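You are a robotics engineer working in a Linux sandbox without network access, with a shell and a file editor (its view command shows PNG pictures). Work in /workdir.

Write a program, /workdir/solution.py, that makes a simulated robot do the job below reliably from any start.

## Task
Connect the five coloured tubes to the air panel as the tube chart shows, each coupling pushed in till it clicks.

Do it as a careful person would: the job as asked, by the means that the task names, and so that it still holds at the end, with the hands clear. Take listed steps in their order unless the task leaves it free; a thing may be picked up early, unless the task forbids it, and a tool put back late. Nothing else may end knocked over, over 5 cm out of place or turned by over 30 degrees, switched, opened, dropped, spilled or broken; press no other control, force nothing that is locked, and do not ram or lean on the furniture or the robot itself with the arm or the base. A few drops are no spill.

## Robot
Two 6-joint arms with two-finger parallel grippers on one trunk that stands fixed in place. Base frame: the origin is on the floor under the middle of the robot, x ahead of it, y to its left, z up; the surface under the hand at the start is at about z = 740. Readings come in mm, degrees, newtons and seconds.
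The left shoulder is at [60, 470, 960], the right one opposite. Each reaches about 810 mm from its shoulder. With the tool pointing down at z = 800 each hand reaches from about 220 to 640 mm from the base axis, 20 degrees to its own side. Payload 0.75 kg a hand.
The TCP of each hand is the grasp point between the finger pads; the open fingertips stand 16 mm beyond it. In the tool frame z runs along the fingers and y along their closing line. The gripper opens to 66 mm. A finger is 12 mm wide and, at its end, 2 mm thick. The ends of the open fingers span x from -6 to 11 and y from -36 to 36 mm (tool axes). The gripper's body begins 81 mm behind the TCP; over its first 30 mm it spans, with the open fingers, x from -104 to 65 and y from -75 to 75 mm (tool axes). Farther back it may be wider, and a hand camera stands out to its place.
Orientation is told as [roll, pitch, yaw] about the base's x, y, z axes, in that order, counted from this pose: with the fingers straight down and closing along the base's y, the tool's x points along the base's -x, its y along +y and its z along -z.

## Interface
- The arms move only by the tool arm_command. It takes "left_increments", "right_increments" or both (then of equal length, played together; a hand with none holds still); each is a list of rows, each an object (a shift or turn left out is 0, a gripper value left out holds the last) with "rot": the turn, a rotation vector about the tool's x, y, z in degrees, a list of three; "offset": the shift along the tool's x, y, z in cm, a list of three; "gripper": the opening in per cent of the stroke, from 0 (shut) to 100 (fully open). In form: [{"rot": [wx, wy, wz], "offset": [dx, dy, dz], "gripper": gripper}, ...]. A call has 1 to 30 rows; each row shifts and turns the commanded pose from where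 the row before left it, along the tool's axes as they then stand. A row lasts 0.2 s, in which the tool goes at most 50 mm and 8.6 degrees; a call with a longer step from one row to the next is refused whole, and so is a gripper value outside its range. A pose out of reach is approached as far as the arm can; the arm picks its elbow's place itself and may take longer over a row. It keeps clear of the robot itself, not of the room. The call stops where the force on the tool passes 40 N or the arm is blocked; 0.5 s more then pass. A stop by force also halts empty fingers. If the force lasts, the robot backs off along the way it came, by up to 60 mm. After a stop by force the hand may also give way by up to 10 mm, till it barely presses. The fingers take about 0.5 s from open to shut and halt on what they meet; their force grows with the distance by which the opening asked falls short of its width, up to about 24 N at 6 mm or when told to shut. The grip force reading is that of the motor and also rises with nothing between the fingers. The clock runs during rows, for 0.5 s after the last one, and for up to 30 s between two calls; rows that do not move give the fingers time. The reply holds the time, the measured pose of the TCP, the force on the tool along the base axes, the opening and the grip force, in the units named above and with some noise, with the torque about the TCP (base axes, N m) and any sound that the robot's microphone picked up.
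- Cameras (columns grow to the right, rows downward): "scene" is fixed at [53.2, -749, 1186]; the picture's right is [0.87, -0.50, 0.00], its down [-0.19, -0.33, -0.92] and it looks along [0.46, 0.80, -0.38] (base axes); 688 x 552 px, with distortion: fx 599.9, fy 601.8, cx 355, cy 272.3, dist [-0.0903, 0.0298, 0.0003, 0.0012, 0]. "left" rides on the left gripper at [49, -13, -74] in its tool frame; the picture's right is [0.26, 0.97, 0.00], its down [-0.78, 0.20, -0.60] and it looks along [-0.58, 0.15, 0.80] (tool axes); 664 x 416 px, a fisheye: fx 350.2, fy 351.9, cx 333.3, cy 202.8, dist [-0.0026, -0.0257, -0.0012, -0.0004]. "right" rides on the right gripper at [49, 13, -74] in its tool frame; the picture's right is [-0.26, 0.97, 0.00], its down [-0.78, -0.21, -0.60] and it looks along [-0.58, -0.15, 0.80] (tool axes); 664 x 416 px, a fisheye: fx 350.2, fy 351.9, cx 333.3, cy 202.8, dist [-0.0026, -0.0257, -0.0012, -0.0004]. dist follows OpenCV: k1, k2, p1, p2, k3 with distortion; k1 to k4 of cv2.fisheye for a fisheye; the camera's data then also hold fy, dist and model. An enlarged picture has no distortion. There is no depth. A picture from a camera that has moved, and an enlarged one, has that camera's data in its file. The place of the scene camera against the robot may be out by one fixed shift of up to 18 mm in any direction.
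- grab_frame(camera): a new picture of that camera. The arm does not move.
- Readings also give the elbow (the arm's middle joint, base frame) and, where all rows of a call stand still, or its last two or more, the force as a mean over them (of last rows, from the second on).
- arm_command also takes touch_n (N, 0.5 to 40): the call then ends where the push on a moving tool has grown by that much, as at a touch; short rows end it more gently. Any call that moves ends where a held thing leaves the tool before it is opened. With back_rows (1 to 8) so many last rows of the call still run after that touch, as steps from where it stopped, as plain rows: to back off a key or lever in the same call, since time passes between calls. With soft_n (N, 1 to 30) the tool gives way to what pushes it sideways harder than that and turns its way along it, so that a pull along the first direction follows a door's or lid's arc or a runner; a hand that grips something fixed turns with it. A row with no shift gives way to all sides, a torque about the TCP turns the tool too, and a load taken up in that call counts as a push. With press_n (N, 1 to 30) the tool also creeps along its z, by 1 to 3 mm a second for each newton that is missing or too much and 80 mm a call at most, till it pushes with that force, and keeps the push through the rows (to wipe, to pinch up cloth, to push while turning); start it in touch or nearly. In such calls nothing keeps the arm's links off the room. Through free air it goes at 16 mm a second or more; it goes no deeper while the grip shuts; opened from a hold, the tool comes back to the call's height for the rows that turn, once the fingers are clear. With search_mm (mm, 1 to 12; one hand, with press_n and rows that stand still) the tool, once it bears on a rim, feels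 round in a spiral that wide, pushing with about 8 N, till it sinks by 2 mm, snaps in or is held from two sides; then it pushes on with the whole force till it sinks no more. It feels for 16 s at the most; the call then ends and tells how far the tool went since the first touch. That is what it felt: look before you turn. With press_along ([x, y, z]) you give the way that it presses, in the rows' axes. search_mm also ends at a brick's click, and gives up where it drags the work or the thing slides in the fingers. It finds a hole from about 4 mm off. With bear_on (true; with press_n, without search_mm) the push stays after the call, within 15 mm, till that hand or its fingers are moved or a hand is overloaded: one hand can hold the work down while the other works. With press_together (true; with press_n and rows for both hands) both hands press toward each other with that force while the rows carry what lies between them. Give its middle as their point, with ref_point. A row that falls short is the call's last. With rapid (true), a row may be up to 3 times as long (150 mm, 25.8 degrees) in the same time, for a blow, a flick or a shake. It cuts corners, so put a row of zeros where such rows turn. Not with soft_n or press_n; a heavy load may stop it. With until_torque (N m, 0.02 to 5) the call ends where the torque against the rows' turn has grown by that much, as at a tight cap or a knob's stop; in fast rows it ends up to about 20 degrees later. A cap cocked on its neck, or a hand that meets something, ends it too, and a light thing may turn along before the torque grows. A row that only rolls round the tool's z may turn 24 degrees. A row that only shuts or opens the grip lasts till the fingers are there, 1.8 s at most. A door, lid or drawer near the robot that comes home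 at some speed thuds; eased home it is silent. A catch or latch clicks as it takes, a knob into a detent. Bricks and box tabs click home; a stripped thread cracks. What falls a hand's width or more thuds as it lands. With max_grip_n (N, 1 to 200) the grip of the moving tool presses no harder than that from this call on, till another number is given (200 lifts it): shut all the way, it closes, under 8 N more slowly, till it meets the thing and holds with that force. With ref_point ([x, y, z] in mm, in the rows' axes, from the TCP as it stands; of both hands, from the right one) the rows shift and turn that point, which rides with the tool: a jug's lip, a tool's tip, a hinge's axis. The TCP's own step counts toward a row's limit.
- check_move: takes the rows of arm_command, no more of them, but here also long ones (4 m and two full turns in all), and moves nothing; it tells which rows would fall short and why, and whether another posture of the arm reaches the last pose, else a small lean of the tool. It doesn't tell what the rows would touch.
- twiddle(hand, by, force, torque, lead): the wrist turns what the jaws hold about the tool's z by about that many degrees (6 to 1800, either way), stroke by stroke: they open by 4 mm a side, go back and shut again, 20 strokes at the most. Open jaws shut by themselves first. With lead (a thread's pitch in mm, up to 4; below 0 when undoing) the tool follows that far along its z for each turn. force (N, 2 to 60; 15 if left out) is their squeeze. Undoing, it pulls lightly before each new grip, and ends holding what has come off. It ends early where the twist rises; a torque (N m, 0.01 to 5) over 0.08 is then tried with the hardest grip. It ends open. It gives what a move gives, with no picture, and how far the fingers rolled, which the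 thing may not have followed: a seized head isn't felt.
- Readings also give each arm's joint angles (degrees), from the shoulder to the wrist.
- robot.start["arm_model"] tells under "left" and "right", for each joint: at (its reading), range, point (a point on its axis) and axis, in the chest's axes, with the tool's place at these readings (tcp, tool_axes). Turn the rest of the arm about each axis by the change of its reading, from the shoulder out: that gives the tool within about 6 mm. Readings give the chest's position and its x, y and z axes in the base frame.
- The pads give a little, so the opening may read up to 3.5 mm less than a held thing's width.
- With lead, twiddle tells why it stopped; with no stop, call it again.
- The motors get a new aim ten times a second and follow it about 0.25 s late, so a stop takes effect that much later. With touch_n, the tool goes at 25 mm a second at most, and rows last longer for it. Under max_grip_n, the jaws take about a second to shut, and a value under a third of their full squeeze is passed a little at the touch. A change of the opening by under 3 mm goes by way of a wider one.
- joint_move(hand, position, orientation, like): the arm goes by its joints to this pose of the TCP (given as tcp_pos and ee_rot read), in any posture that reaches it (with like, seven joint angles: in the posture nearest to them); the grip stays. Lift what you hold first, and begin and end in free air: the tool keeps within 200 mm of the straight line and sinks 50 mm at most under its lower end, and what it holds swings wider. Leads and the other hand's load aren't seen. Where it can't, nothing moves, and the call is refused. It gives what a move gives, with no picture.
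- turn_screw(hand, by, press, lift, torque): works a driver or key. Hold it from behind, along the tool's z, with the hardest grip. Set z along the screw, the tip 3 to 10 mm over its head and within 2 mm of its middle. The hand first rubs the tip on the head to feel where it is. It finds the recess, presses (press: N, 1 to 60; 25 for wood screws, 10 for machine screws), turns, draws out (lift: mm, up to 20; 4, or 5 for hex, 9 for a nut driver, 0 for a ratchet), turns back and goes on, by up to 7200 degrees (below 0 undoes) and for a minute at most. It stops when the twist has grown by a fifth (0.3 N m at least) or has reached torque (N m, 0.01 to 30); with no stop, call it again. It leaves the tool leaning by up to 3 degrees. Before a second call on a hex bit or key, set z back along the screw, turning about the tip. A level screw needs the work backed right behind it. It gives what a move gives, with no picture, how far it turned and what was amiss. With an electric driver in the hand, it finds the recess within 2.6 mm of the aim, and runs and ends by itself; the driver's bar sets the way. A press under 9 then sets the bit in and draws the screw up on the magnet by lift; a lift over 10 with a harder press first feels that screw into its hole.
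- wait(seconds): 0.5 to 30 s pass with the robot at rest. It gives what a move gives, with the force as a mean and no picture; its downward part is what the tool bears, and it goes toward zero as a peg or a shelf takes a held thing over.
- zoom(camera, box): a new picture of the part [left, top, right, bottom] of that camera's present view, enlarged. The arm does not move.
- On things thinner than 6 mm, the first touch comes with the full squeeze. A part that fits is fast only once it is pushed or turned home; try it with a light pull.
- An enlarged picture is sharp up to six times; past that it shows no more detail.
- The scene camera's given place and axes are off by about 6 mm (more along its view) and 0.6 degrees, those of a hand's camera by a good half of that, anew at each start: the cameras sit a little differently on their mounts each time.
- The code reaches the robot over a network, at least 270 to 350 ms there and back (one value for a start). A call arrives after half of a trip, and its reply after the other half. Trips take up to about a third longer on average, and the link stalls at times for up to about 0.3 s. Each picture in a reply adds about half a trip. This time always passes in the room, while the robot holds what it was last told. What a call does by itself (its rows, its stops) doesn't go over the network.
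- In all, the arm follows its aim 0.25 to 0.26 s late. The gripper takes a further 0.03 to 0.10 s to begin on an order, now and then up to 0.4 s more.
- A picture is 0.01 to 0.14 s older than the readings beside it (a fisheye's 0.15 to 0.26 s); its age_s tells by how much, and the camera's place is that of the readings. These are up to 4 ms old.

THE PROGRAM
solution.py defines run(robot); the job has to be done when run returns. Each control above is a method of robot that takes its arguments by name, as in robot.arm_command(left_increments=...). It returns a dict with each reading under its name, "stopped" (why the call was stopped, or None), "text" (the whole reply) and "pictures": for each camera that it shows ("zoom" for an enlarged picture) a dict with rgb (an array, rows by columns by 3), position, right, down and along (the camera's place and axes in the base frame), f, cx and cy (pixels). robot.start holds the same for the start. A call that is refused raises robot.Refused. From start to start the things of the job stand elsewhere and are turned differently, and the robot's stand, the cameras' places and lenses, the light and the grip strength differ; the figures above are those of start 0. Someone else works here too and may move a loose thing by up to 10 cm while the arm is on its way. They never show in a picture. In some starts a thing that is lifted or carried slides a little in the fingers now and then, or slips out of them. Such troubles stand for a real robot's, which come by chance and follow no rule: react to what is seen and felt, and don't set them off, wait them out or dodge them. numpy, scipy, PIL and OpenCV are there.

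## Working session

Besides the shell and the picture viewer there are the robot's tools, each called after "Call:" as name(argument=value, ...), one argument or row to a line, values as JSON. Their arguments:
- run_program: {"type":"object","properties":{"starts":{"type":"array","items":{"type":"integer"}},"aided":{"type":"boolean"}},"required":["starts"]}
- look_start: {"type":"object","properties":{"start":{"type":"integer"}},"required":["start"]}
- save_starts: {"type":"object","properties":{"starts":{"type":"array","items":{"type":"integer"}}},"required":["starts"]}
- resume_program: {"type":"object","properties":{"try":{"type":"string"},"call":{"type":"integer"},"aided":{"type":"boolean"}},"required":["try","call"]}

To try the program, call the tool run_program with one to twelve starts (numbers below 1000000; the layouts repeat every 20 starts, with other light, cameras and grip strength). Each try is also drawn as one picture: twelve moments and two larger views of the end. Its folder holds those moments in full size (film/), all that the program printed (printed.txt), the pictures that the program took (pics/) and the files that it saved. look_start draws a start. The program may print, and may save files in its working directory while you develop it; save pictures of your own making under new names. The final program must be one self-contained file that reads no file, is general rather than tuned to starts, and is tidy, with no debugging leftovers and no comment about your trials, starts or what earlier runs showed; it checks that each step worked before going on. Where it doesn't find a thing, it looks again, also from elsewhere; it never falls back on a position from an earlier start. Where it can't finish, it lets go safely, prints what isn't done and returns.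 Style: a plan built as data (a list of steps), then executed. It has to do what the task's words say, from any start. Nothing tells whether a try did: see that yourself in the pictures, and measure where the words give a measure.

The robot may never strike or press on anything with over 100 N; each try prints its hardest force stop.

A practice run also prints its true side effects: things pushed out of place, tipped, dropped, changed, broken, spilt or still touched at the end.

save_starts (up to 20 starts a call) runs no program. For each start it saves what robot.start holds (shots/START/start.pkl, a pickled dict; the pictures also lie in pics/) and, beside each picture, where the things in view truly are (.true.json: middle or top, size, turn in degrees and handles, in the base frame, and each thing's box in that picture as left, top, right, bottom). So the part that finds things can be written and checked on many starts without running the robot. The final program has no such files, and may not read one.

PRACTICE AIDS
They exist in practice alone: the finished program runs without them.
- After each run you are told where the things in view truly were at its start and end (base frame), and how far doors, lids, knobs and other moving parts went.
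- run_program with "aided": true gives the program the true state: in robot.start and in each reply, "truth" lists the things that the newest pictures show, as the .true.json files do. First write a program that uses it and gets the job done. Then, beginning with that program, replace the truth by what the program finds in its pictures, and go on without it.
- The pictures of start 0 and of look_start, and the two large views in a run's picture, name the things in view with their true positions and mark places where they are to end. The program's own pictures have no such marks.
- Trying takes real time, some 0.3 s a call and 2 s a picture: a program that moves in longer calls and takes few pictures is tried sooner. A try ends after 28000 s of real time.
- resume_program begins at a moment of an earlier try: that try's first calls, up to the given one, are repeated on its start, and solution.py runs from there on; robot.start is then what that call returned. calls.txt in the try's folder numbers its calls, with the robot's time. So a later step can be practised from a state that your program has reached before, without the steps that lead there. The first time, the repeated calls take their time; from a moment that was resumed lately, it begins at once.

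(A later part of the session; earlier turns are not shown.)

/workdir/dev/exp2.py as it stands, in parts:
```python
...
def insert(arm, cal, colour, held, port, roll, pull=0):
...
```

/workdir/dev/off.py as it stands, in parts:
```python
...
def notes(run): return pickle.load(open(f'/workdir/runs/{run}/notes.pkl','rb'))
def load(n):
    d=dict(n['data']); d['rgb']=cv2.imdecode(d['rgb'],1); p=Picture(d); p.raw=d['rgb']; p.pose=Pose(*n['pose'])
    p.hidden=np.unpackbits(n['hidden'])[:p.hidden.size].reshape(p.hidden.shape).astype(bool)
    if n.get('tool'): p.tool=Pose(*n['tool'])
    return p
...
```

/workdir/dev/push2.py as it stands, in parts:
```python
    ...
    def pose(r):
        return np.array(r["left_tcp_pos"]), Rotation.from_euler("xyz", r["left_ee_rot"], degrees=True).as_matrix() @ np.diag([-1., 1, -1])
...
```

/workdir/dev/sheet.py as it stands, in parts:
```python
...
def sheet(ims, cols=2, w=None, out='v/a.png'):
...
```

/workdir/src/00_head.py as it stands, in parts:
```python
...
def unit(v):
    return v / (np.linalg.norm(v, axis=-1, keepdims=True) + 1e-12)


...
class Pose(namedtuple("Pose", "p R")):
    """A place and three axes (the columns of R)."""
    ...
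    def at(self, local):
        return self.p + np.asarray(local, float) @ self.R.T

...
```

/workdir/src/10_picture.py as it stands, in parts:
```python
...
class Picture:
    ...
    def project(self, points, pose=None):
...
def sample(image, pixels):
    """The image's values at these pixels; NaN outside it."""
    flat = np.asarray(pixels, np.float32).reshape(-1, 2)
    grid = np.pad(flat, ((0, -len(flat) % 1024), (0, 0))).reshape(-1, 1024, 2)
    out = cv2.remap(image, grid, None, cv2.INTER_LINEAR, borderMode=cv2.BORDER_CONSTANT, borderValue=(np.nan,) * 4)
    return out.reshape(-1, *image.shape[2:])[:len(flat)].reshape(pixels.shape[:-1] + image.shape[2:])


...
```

Call:
run_program(
  starts=[0],
  aided=true,
)

```text
start 0: the program ran to its end; ended at 288 s after 204 calls; force stops 1, the hardest at 40 N; side effects: none; picture: runs/012_start0/film.png
truly, at the start (base frame, mm): blue tube middle [387.0, 95.0, 744.0]; blue coupling middle [491.0, 128.0, 748.0], turned -94.0 degrees; blue coupling middle [485.0, 48.0, 748.0], turned -94.0 degrees; yellow tube middle [300.0, -130.0, 745.0]; yellow coupling middle [383.0, -56.0, 748.0], turned -70.0 degrees; yellow coupling middle [409.0, -136.0, 749.0], turned -72.0 degrees; green tube middle [402.0, 328.0, 744.0]; green coupling middle [509.0, 308.0, 748.0], turned -122.0 degrees; green coupling middle [466.0, 240.0, 748.0], turned -122.0 degrees; red tube middle [333.0, -274.0, 744.0]; red coupling middle [440.0, -295.0, 748.0], turned -123.0 degrees; red coupling middle [397.0, -362.0, 748.0], turned -123.0 degrees; black tube middle [394.0, -121.0, 744.0]; black coupling middle [497.0, -86.0, 748.0], turned -93.0 degrees; black coupling middle [494.0, -166.0, 748.0], turned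 -93.0 degrees
truly, at the end (base frame, mm): blue tube middle [387.0, 95.0, 744.0]; blue coupling middle [491.0, 128.0, 748.0], turned -94.0 degrees; blue coupling middle [485.0, 48.0, 748.0], turned -94.0 degrees; yellow tube middle [297.0, -129.0, 744.0]; yellow coupling middle [382.0, -57.0, 748.0], turned -73.0 degrees; yellow coupling middle [409.0, -152.0, 748.0], turned -80.0 degrees; green tube middle [402.0, 328.0, 744.0]; green coupling middle [509.0, 308.0, 748.0], turned -122.0 degrees; green coupling middle [466.0, 240.0, 748.0], turned -122.0 degrees; red tube middle [438.0, -219.0, 762.0]; red coupling middle [526.0, -249.0, 749.0], turned -127.0 degrees; red coupling middle [535.0, -243.0, 780.0], turned -89.0 degrees; black tube middle [432.0, -169.0, 757.0]; black coupling middle [537.0, -133.0, 780.0], turned -90.0 degrees; black coupling middle [525.0, -228.0, 748.0], turned -101.0 degrees; tube chart middle [806.0, -18.0, 903.0], turned -96.0 degrees
```

```bash
cd /workdir && cat $(ls -d runs/* | tail -1)/dbg.txt | cut -c1-220
```

```text
[0] panel 17.44 [537.5 -62.5 740. ]
[4]   alt -55 (253, 97, 34)
[4]   alt 55 (323, 129, 41)
[4] left ctl [ 0.3  2.2 -7.4] fix [-11.  -10.4  -6.2] [-2.3  1.9 -1.5] (349, 128, 56) 0.03 [0.2 0.8 0.5 0.3 0.3 0.3]
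[6] left ctl [1.5 1.6 0.4] fix [-0.6  2.5  0.8] [-0.   0.3  0.1] (312, 98, 60) 0.21 [0.2 0.8 0.5 0.3 0.3 0.2]
[8] left ctl [ 0.2 -1.4  0.5] fix [ 1.6 -3.1  1.9] [ 0.3 -0.7  0.9] (220, 115, 27) 0.56 [0.2 0.8 0.5 0.2 0.3 0.2]
[10] left ctl [ 0.1  0.7 -1.2] fix [1.  0.5 0.9] [-0.   0.3 -0.1] (417, 230, 58) 0.67 [0.1 0.8 0.5 0.1 0.2 0.1]
[12] left ctl [ 0.3  1.1 -0.7] fix [ 0.7 -0.1 -0.5] [-0.1 -0.1 -0.1] (460, 185, 59) 0.86 [0.1 0.8 0.5 0.1 0.2 0.1]
[14] left ctl [ 0.3 -0.8 -0. ] fix [-0.2  1.   0. ] [ 0.1  0.1 -0.4] (458, 174, 65) 1.32 [0.1 0.7 0.5 0.2 0.2 0.2]
[14] [-0.   0.1 -0.1  3.7 -1.  -3.6  0.1 -0. ] [-3.6  2.7  7. ] [543.4 -62.1 740.5]
[17]   alt -55 (363, 178, 16)
[17]   alt 55 (386, 201, 18)
[17] right ctl [-0.5 -0.8 -6. ] fix [-3.5 -3.8  2.7] [ 1.2 -1.5 -4.1] (443, 212, 52) 1.32 [0.2 0.6 0.4 0.5 0.3 0.3]
[19] right ctl [ 1.3 -0.6  0.3] fix [-1.   0.9 -1.3] [-0.1 -0.1 -0. ] (355, 134, 56) 1.32 [0.2 0.6 0.4 0.5 0.3 0.3]
[21] right ctl [-0.5  1.7 -0.9] fix [0.7 3.1 0.5] [0.  0.4 0.4] (303, 164, 44) 1.32 [0.2 0.7 0.5 0.3 0.3 0.3]
[23] right ctl [-1.1  0.4  0.4] fix [-0.3  0.5  0.7] [ 0.   0.3 -0.1] (544, 294, 73) 1.32 [0.2 0.7 0.5 0.2 0.3 0.2]
[25] right ctl [ 0.2 -1.8 -2.5] fix [ 0.1 -0.6  0.5] [0.1 0.1 0. ] (570, 237, 89) 1.33 [0.2 0.7 0.5 0.2 0.3 0.1]
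[27] right ctl [0.3 0.8 0.7] fix [-0.4 -0.8 -0.4] [-0.  -0.   0.1] (575, 224, 75) 1.32 [0.2 0.7 0.5 0.2 0.3 0.2]
[27] [ 0.3 -0.2  0.3 -1.  -1.   3.9  0.1  0.1] [-4.5  1.   1.9] [553.3 -52.5 740.2]
[44]   spot [ 4.8 -2.4 -2.5] 0.57 0.87
[44]   spot [10.5 79.9 -4.1] -0.73 0.75
[44]   spot [38.4 58.3  0.4] -29.01 0.68
[44]   spot [ 23.8 -77.2   0.2] 163.00 0.56
[44]   spot [ 121.6 -117.6    0.2] 113.00 0.52
[44]   spot [119.1  42.8   0.6] -65.01 0.48
[44]   spot [102.3 234.6   0.2] -147.00 0.44
[44]   spot [104.2 -39.1   0.2] 163.00 0.41
[44]   spot [ 115.4 -187.     0.2] 153.00 0.41
[44]   spot [ 140.4 -158.3    0.2] 113.00 0.40
[46]   near [-1.4 -1.8 -2.1]
[47]   down [-0.5  1.5  2.5] [-9.5, -6.0, 10.0]
[48]   width 14.80 24.20
[51] hang [ 465.5 -165.1  857.7] [(array([495., -80., 748.]), array([1. , 0.1, 0. ])), (array([ 470., -164.,  846.]), array([ 1. , -0.1,  0. ]))]
[53] hang [ 465.4 -164.8  907.9] [(array([483., -68., 748.]), array([0.9, 0.5, 0. ])), (array([ 470., -164.,  896.]), array([ 1., -0.,  0.]))]
[55] hang [ 464.4 -165.7  957. ] [(array([415., -84., 759.]), array([0.4, 0.6, 0.7])), (array([ 468., -164.,  946.]), array([ 1., -0.,  0.]))]
[59]   held [-1.2 -2.  18.4] vs exp [-5.  -2.   6.4] pitch 2.17 0.00 err [ 3.5 -3.6 -4.2] 0.24
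[59]   port (array([-0.7, -0.4, -0.7]), (39, 30, 2))
[60]   gap 14 [-13.6   0.1   0.1] [-3.0, -1.6, 0.3]
[61]   gap 7 [-7.2 -0.3 -0.4] [-3.3, -1.8, 0.4]
[62]   gap 2 [-2.1 -0.  -0.3] [-3.5, -0.6, 0.3]
[62]   give [12.  -9.1  7.1] [ 0.4 -1.6 -1.1]
[63]    push [-0.4  0.3 -0.1] [-4.3, -1.6, 0.9]
[64]    push [ 0.3 -0.  -0.1] [-4.5, -1.6, 0.0]
[65]    push [ 0.3 -0.   0. ] [-5.6, -1.5, 0.3]
[66]    push [ 0.4  0.3 -1. ] [-7.8, -2.4, 1.7]
[67]    push [ 0.5  0.4 -1.1] [-8.2, -2.5, 0.7]
[68]    push [ 0.4  0.6 -1.2] [-8.8, -1.9, 0.1]
[69]    push [ 0.5  0.7 -1.2] [-10.5, -1.3, 1.2]
[70]    push [ 0.5  0.6 -1.1] [-9.2, -1.3, 1.4]
[71]    push [ 0.6  0.7 -0.9] [-11.7, -2.5, -0.5]
[72]    push [ 0.7  1.  -1. ] [-13.0, -1.6, 1.4]
[73]    push [ 0.7  1.2 -1.1] [-16.2, -1.0, 1.4]
[74]    push [ 0.9  1.3 -1.5] [-17.9, -0.8, 0.9]
[75]    push [ 0.9  1.6 -1.8] [-19.4, -0.4, 1.7]
[76]    push [ 1.1  1.5 -1.7] [-21.0, -1.4, 1.1]
[77]    push [ 1.2  1.6 -1.8] [-23.3, -1.1, 1.1]
[78]    push [ 1.6  1.3 -1.4] [-23.8, -0.5, -0.6]
[79]    push [ 2.5  1.6 -1. ] [-23.8, -0.5, -0.5]
[80]    push [ 2.8  1.6 -0.8] [-24.2, 1.3, -1.0]
[81]    push [4.9 1.2 0.3] [-24.4, -0.1, -2.4]
[82]    push [ 5.1 -0.1  0.6] [-28.1, -0.5, -2.5]
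[83]    push [ 5.3 -0.4  0.7] [-31.2, 1.1, -0.9]
[84]    push [ 6.5 -0.3  1. ] [-35.0, -1.7, 0.9]
[85]    push [ 8.8 -0.   1.5] [-36.2, -2.2, 0.9]
[86]    push [20.2 -1.3  6.7] [-24.5, 0.8, 1.6]
[87]    push [23.9 -2.   6. ] [-27.6, 1.3, 4.3]
[88]    relaxed [23.3 -2.1  5.8] [-1.0, 0.3, -0.9]
[89]    pull [22.4  0.7  5.9] [2.1, 0.9, -0.6] 13.70
[90]    pull [20.   3.4  4.9] [1.3, 1.1, -0.5] 13.70
[91]    pull [17.1  7.   3.9] [1.2, 0.9, -0.2] 13.70
[92]    pull [13.2  9.4  1.7] [0.5, 0.9, -1.0] 13.70
[93]    pull [ 9.  13.  -0.3] [1.1, -0.2, 0.6] 13.70
[94]    pull [ 5.5 16.4 -1.6] [-0.4, -0.6, 0.6] 13.70
[95]   truth [(array([ 387., -131.,  750.]), array([0.2, 1. , 0.2])), (array([ 508., -282.,  783.]), array([0.9, 0.1, 0.3]))]
[96]    relaxed [ 5.5 15.8 -1.8] [0.5, 0.8, -0.6]
[100]   after [(array([-160.1,  -80.9,   11.8]), 61.0), (array([ -53.8, -220.7,    9.8]), 20.0)] [   0.  -247.5   40. ]
[104]   spot [ 6.5  1.6 -8. ] -0.39 0.88
[104]   spot [88.4 -6.6 -3.5] 103.98 0.49
[104]   spot [ 233.9 -120.1   -3.8] 79.00 0.48
[104]   spot [-32.3  57.5  -3.7] -176.07 0.48
[104]   spot [-172.3  203.5   -3.8] -141.00 0.45
[104]   spot [250.3 -56.2  -3.8] -201.00 0.40
[104]   spot [  5.5 230.5  -3.8] -131.00 0.40
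[106]   near [ 0.4 -1.5 -0.7]
[107]   down [0.3 2.8 1.5] [-1.8, -2.1, 2.4]
[108]   width 14.80 24.10
[113]   held [ 2.2 -1.  13.2] vs exp [-0.4 -1.   3.1] pitch -1.49 3.00 err [ 6.  -3.  -1.5] 0.65
[113]   port (array([-0.6, -0.1, -0.9]), (46, 32, 2))
[114]   gap 14 [-14.2  -0.2  -0.3] [-3.2, -3.7, 0.4]
[115]   gap 7 [-7.7  1.8  0.4] [-4.7, -4.3, 1.2]
[116]   gap 2 [-2.7 -1.2 -0.5] [-4.1, -3.6, 0.7]
[116]   give [ 22.2 -20.9   6.6] [ 0.3 -1.3 -2.3]
[117]    push [-0.4  0.5 -0.3] [-3.8, -2.9, 1.1]
[118]    push [ 0.3  0.7 -0.2] [-4.5, -4.6, 0.3]
[119]    push [ 0.9  1.2 -0.7] [-3.0, -2.9, -0.3]
[120]    push [ 3.2 -1.3  0. ] [-4.7, -2.8, 0.2]
[121]    push [ 3.4 -0.8  0. ] [-5.8, -3.4, -0.5]
[122]    push [ 5.   0.1 -0.9] [-6.4, -3.2, -0.8]
[123]    push [ 6.4 -0.1 -1.1] [-8.6, -3.3, -1.5]
[124]    push [ 7.1  0.  -1.2] [-9.9, -2.6, -2.6]
[125]    push [ 9.4  0.1 -1.1] [-5.2, 0.1, -6.5]
[126]    push [ 9.9  0.1 -1.2] [-8.5, -2.6, -3.8]
[127]    push [10.1  0.  -1.1] [-12.7, -3.2, -5.1]
[128]    push [10.6  0.1 -1.2] [-10.9, 0.3, -6.4]
[129]    push [11.2  0.5 -1.1] [-14.5, -2.4, -4.9]
[130]    push [12.   0.4 -1.2] [-17.5, -2.9, -4.3]
[131]    push [12.5  0.4 -1.2] [-18.1, -3.4, -5.7]
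[132]    TEXT ['heard: snap']
[132]    push [14.7  0.4 -1. ] [-18.8, -2.4, -7.5]
[133]    relaxed [15.  -0.3 -1.1] [-1.6, -2.2, -2.9]
[137]   after [(array([-16.1, -80.6,  39.8]), 0.0), (array([ -66.8, -207.7,    7.8]), -29.999999999999996)] [  0.  -82.5  40. ]
[141]   spot [ 2.8 -4.2 -1.2] 0.16 1.00
[141]   spot [47.2 63.7 -1.6] 0.40 1.00
[143]   near [ 0.3 -0.4  0.5]
[144]   down [-0.3  2.   1.6] [-10.6, -1.4, 15.0]
[145]   width 14.80 24.30
[152]   held [-3.8 -0.6 14.6] vs exp [-4.  -0.6  1.8] pitch 0.68 0.00 err [ 3.4 -1.8  1.1] 0.79
[152]   port (array([-0.8, -0.2, -0.5]), (46, 29, 8))
[153]   gap 14 [-14.    0.2   0.3] [-3.5, -1.8, 0.7]
[154]   gap 7 [-7.3  0.5 -0.3] [-3.4, -1.9, 1.0]
[155]   gap 2 [-1.8 -0.  -0.2] [-3.9, -2.0, 0.1]
[155]   give [ 14.1 -12.2   7. ] [ 0.5 -1.4 -1.4]
[156]    push [-0.5 -0.4 -0. ] [-3.8, -2.3, 0.3]
[157]    push [ 0.3 -0.   0.3] [-3.2, -1.9, 0.4]
[158]    push [2.1 0.1 0.6] [-4.1, -2.8, 2.0]
[159]    push [2.8 0.1 0.6] [-5.9, -1.9, 1.8]
[160]    push [3.6 0.  0.3] [-5.8, -3.3, 3.1]
[161]    push [5.9 0.2 0.4] [-7.9, -2.0, 1.3]
[162]    push [6.8 0.1 0.3] [-8.4, -2.3, 2.1]
[163]    push [7.3 0.2 0.4] [-11.5, -2.7, 2.7]
[164]    push [8.7 0.3 0.2] [-14.9, -3.0, 5.0]
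[165]    push [8.9 0.4 0. ] [-16.4, -3.5, 4.5]
[166]    push [11.4  0.4 -0.8] [-13.6, -0.5, 1.8]
[167]    TEXT ['heard: snap']
[167]    push [12.4  0.6 -0.7] [-14.0, -2.2, 0.9]
[168]    relaxed [12.5  0.2 -0.7] [-2.5, -0.3, 3.7]
[172]   after [(array([ -37.9, -193.6,    8.8]), -38.0), (array([ -14.9, -189.6,   38.8]), 0.0)] [   0.  -192.5   40. ]
[176]   spot [-19.   -5.8 -30.3] -42.31 0.59
[176]   spot [ 23.7   0.5 -30.8] 113.22 0.49
[176]   spot [ 49.1  -0.2 -30.5] 116.17 0.46
[178]   near [0.8 1.4 1.2]
[179]   down [-0.5  0.1 -0. ] [-3.9, -2.4, 2.0]
[180]   width 14.40 24.10
[181]    TEXT ['stopped in row 3 (right hand): the held thing left the tool; the commanded pose is now the measured one']
[185]   held [ 0.1 -0.  10.8] vs exp [ 0. -0.  0.] pitch 0.01 1.00 err [-30.5 163.7   1.7] 0.00
[185]   port None
[186]   gap 14 [-14.    1.3   0.5] [-3.5, -3.4, 1.2]
[187]   gap 7 [-7.5  0.7 -0.7] [-4.3, -3.1, 0.5]
[188]   gap 2 [-2.2  0.2  0.2] [-3.3, -3.4, 0.9]
[188]   give [ 27.5 -24.7   6.7] [ 0.4 -1.3 -2.9]
[189]    push [-1.4  0.1 -0.3] [-3.9, -4.1, 0.7]
[190]    push [0.6 0.1 0.3] [-4.1, -3.4, 1.6]
[191]    push [ 5.5 -3.6  0.7] [-1.9, -1.8, 0.9]
[192]    push [ 9.4 -3.2  0.9] [-4.7, -4.1, 2.1]
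[193]    push [13.6 -3.5  1.4] [-3.5, -4.6, 1.4]
[194]    push [18.4 -4.6  1.5] [-4.3, -4.0, 1.2]
[195]    push [20.1 -2.8  0.4] [-10.9, -7.4, 5.0]
[196]    push [20.1 -2.3  0.1] [-15.3, -9.9, 6.3]
[197]    push [20.3 -2.  -0.3] [-20.4, -13.5, 10.3]
[198]    push [20.4 -1.8 -0.4] [-24.5, -17.0, 13.0]
[199]    TEXT ['stopped in row 2 (right hand): the force on the tool passed its limit at 40 N (the readings are from after the stop); the commanded pose is now the measured one']
[199]    push [20.1 -1.4 -0.5] [-0.2, -0.4, 0.3]
[200]    relaxed [-0.1  7.3 -6.4] [3.6, 3.3, -2.2]
[204]   after [(array([ -26.9, -196.6,    8.8]), -37.0), (array([ -17.9, -190.6,   39.8]), 0.9999999999999998)] [  0.  -27.5  40. ]
[204] real time 215.32 cpu 7.65
```

```bash
cd /workdir && cat > dev/t14.py <<'EOF'
import sys; sys.path.insert(0,'dev'); from off import *
N=notes('012_start0'); ims=[]
for n in N:
    if n['tag']=='hand':
        p=load(n); T=Pose(*n['pose_']); k=3.0
        side=abs(T.R[:,0]@unit(p.pose.p-T.p))<0.5
        a,z=np.meshgrid(np.arange(-110,110,1/k),np.arange(-150,30,1/k))
        pts=np.stack([a,0*a,z],-1) if side else np.stack([0*a,a,z],-1)
        im=np.nan_to_num(sample(p.raw[...,::-1].astype(np.float32),p.project(T.at(pts))))
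        im=(255*(im/255)**0.5).astype(np.uint8).copy()
        for v in range(-100,101,20): cv2.line(im,(int((v+110)*k),0),(int((v+110)*k),999),(0,255,0) if v else (0,0,255),1)
        for v in range(-140,30,20): cv2.line(im,(0,int((v+150)*k)),(999,int((v+150)*k)),(0,255,0) if v else (0,0,255),1)
        ims.append(im)
ims+=[cv2.resize(bgr(load(n)),(540,540)) for n in N if n['tag']=='hang']
sheet(ims,3)
EOF
python3 dev/t14.py
```

```text
(no output)
```

View /workdir/v/a.png

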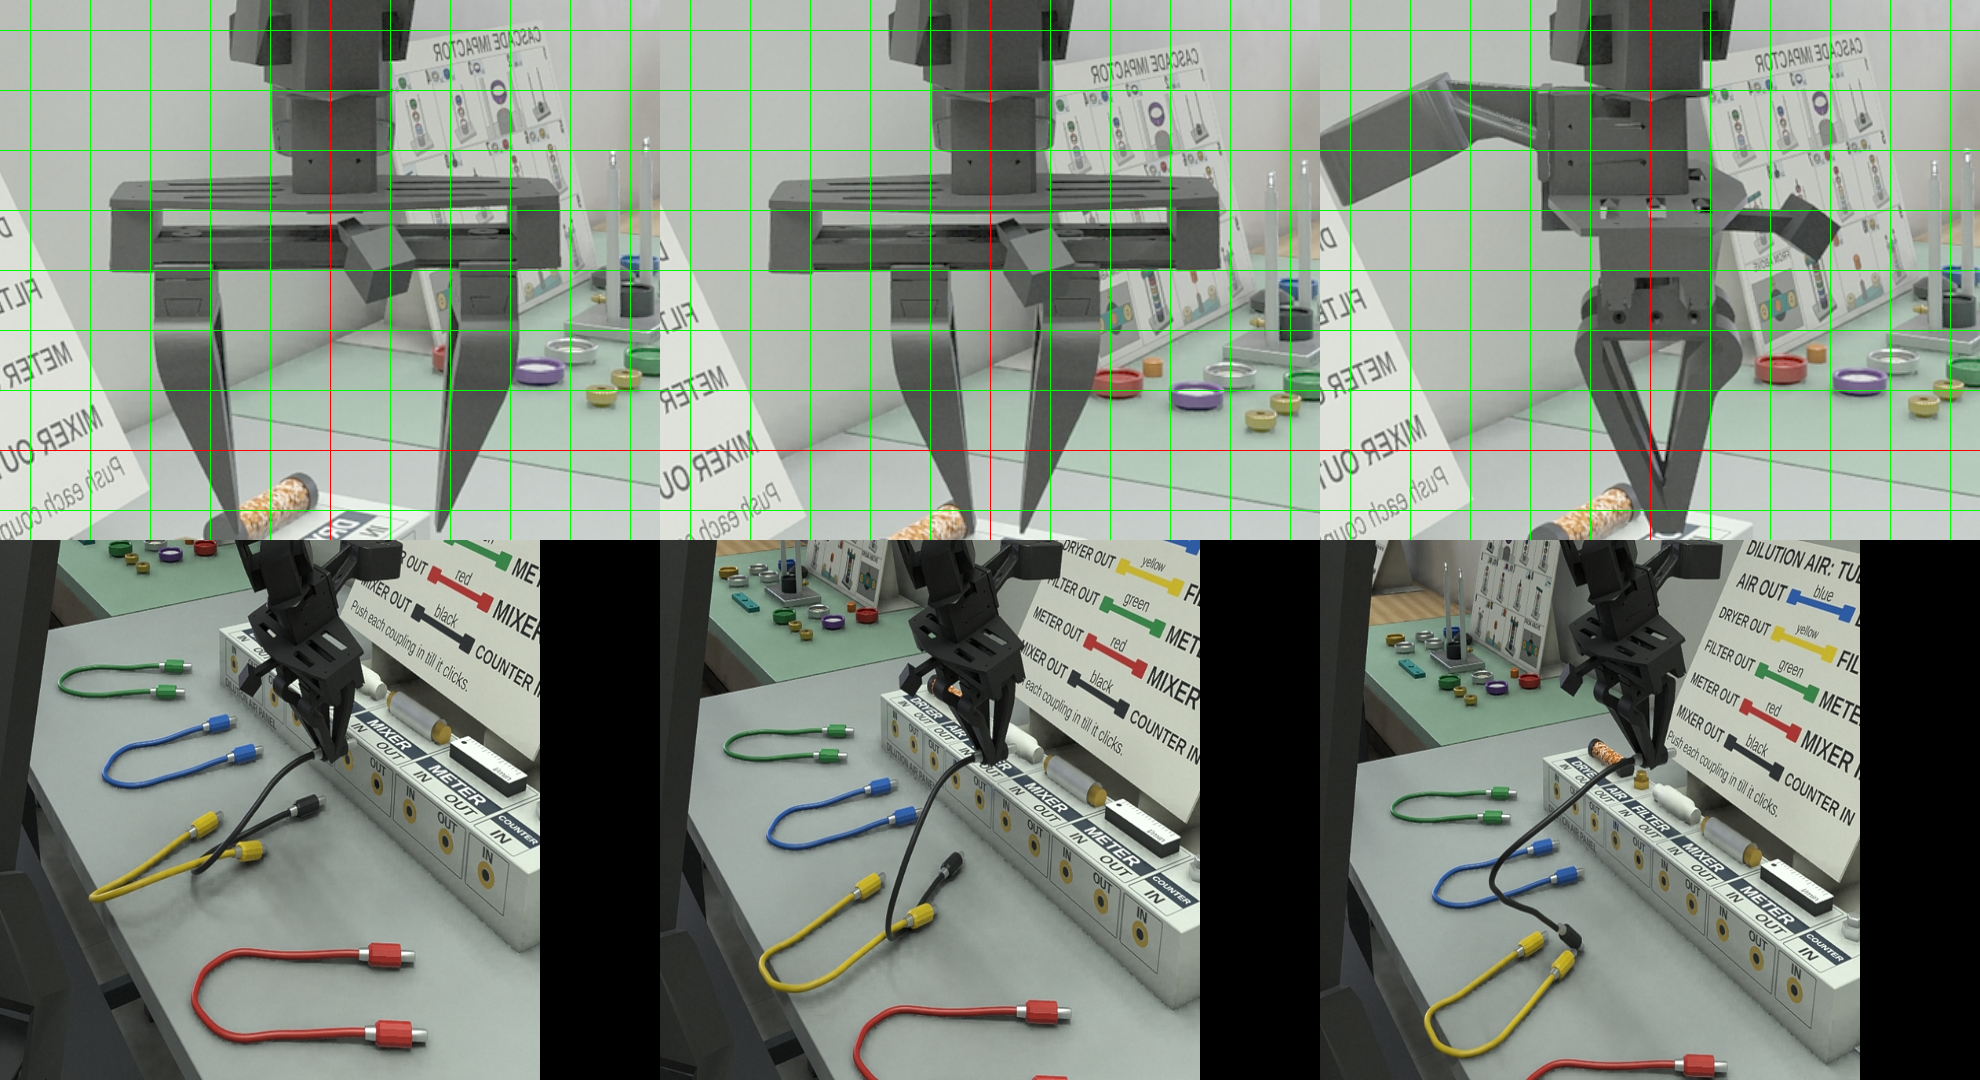

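```bash
cd /workdir && cat > dev/t15.py <<'EOF'
import sys; sys.path.insert(0,'dev'); from off import *
FINGER=[(16,-0.5,9.5,1.5),(-32,-21,22,21),(-46,-27,28,21),(-70,-20,20,21)]
def slices(width,grow=0):
    zs=np.arange(16+grow,-58,-4.0); F=np.array(FINGER)[::-1]
    front,back,thick=(np.interp(zs,F[:,0],F[:,k]) for k in (1,2,3))
    return np.array([[[(x,s*y,z) for x in (f-grow,b+grow) for y in (width/2-grow,width/2+t+grow)] for z,f,b,t in zip(zs,front,back,thick)] for s in (-1,1)])
def mask(p,width,grow=0):
    m=np.zeros(p.hidden.shape,np.uint8)
    for f in np.clip(p.project(p.tool.at(slices(width,grow))),-9000,9000):
        for a,b in zip(f[:-1],f[1:]): cv2.fillConvexPoly(m,cv2.convexHull(np.r_[a,b].round().astype(np.int32)),1)
    return m
if __name__=='__main__':
    N=notes('012_start0'); ims=[]
    sel=[n for n in N if n['tag']=='cal'][3::6]+[n for n in N if n['tag']=='own'][1:2]+[n for n in N if n['tag']=='held'][:3]
    for n in sel:
        p=load(n); im=(255*(bgr(p)/255)**0.6).astype(np.uint8)
        cv2.drawContours(im,cv2.findContours(mask(p,n['width']),cv2.RETR_LIST,cv2.CHAIN_APPROX_NONE)[0],-1,(0,255,0),1); ims.append(im)
    sheet(ims,3)
EOF
python3 dev/t15.py
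```

```text
(no output)
```

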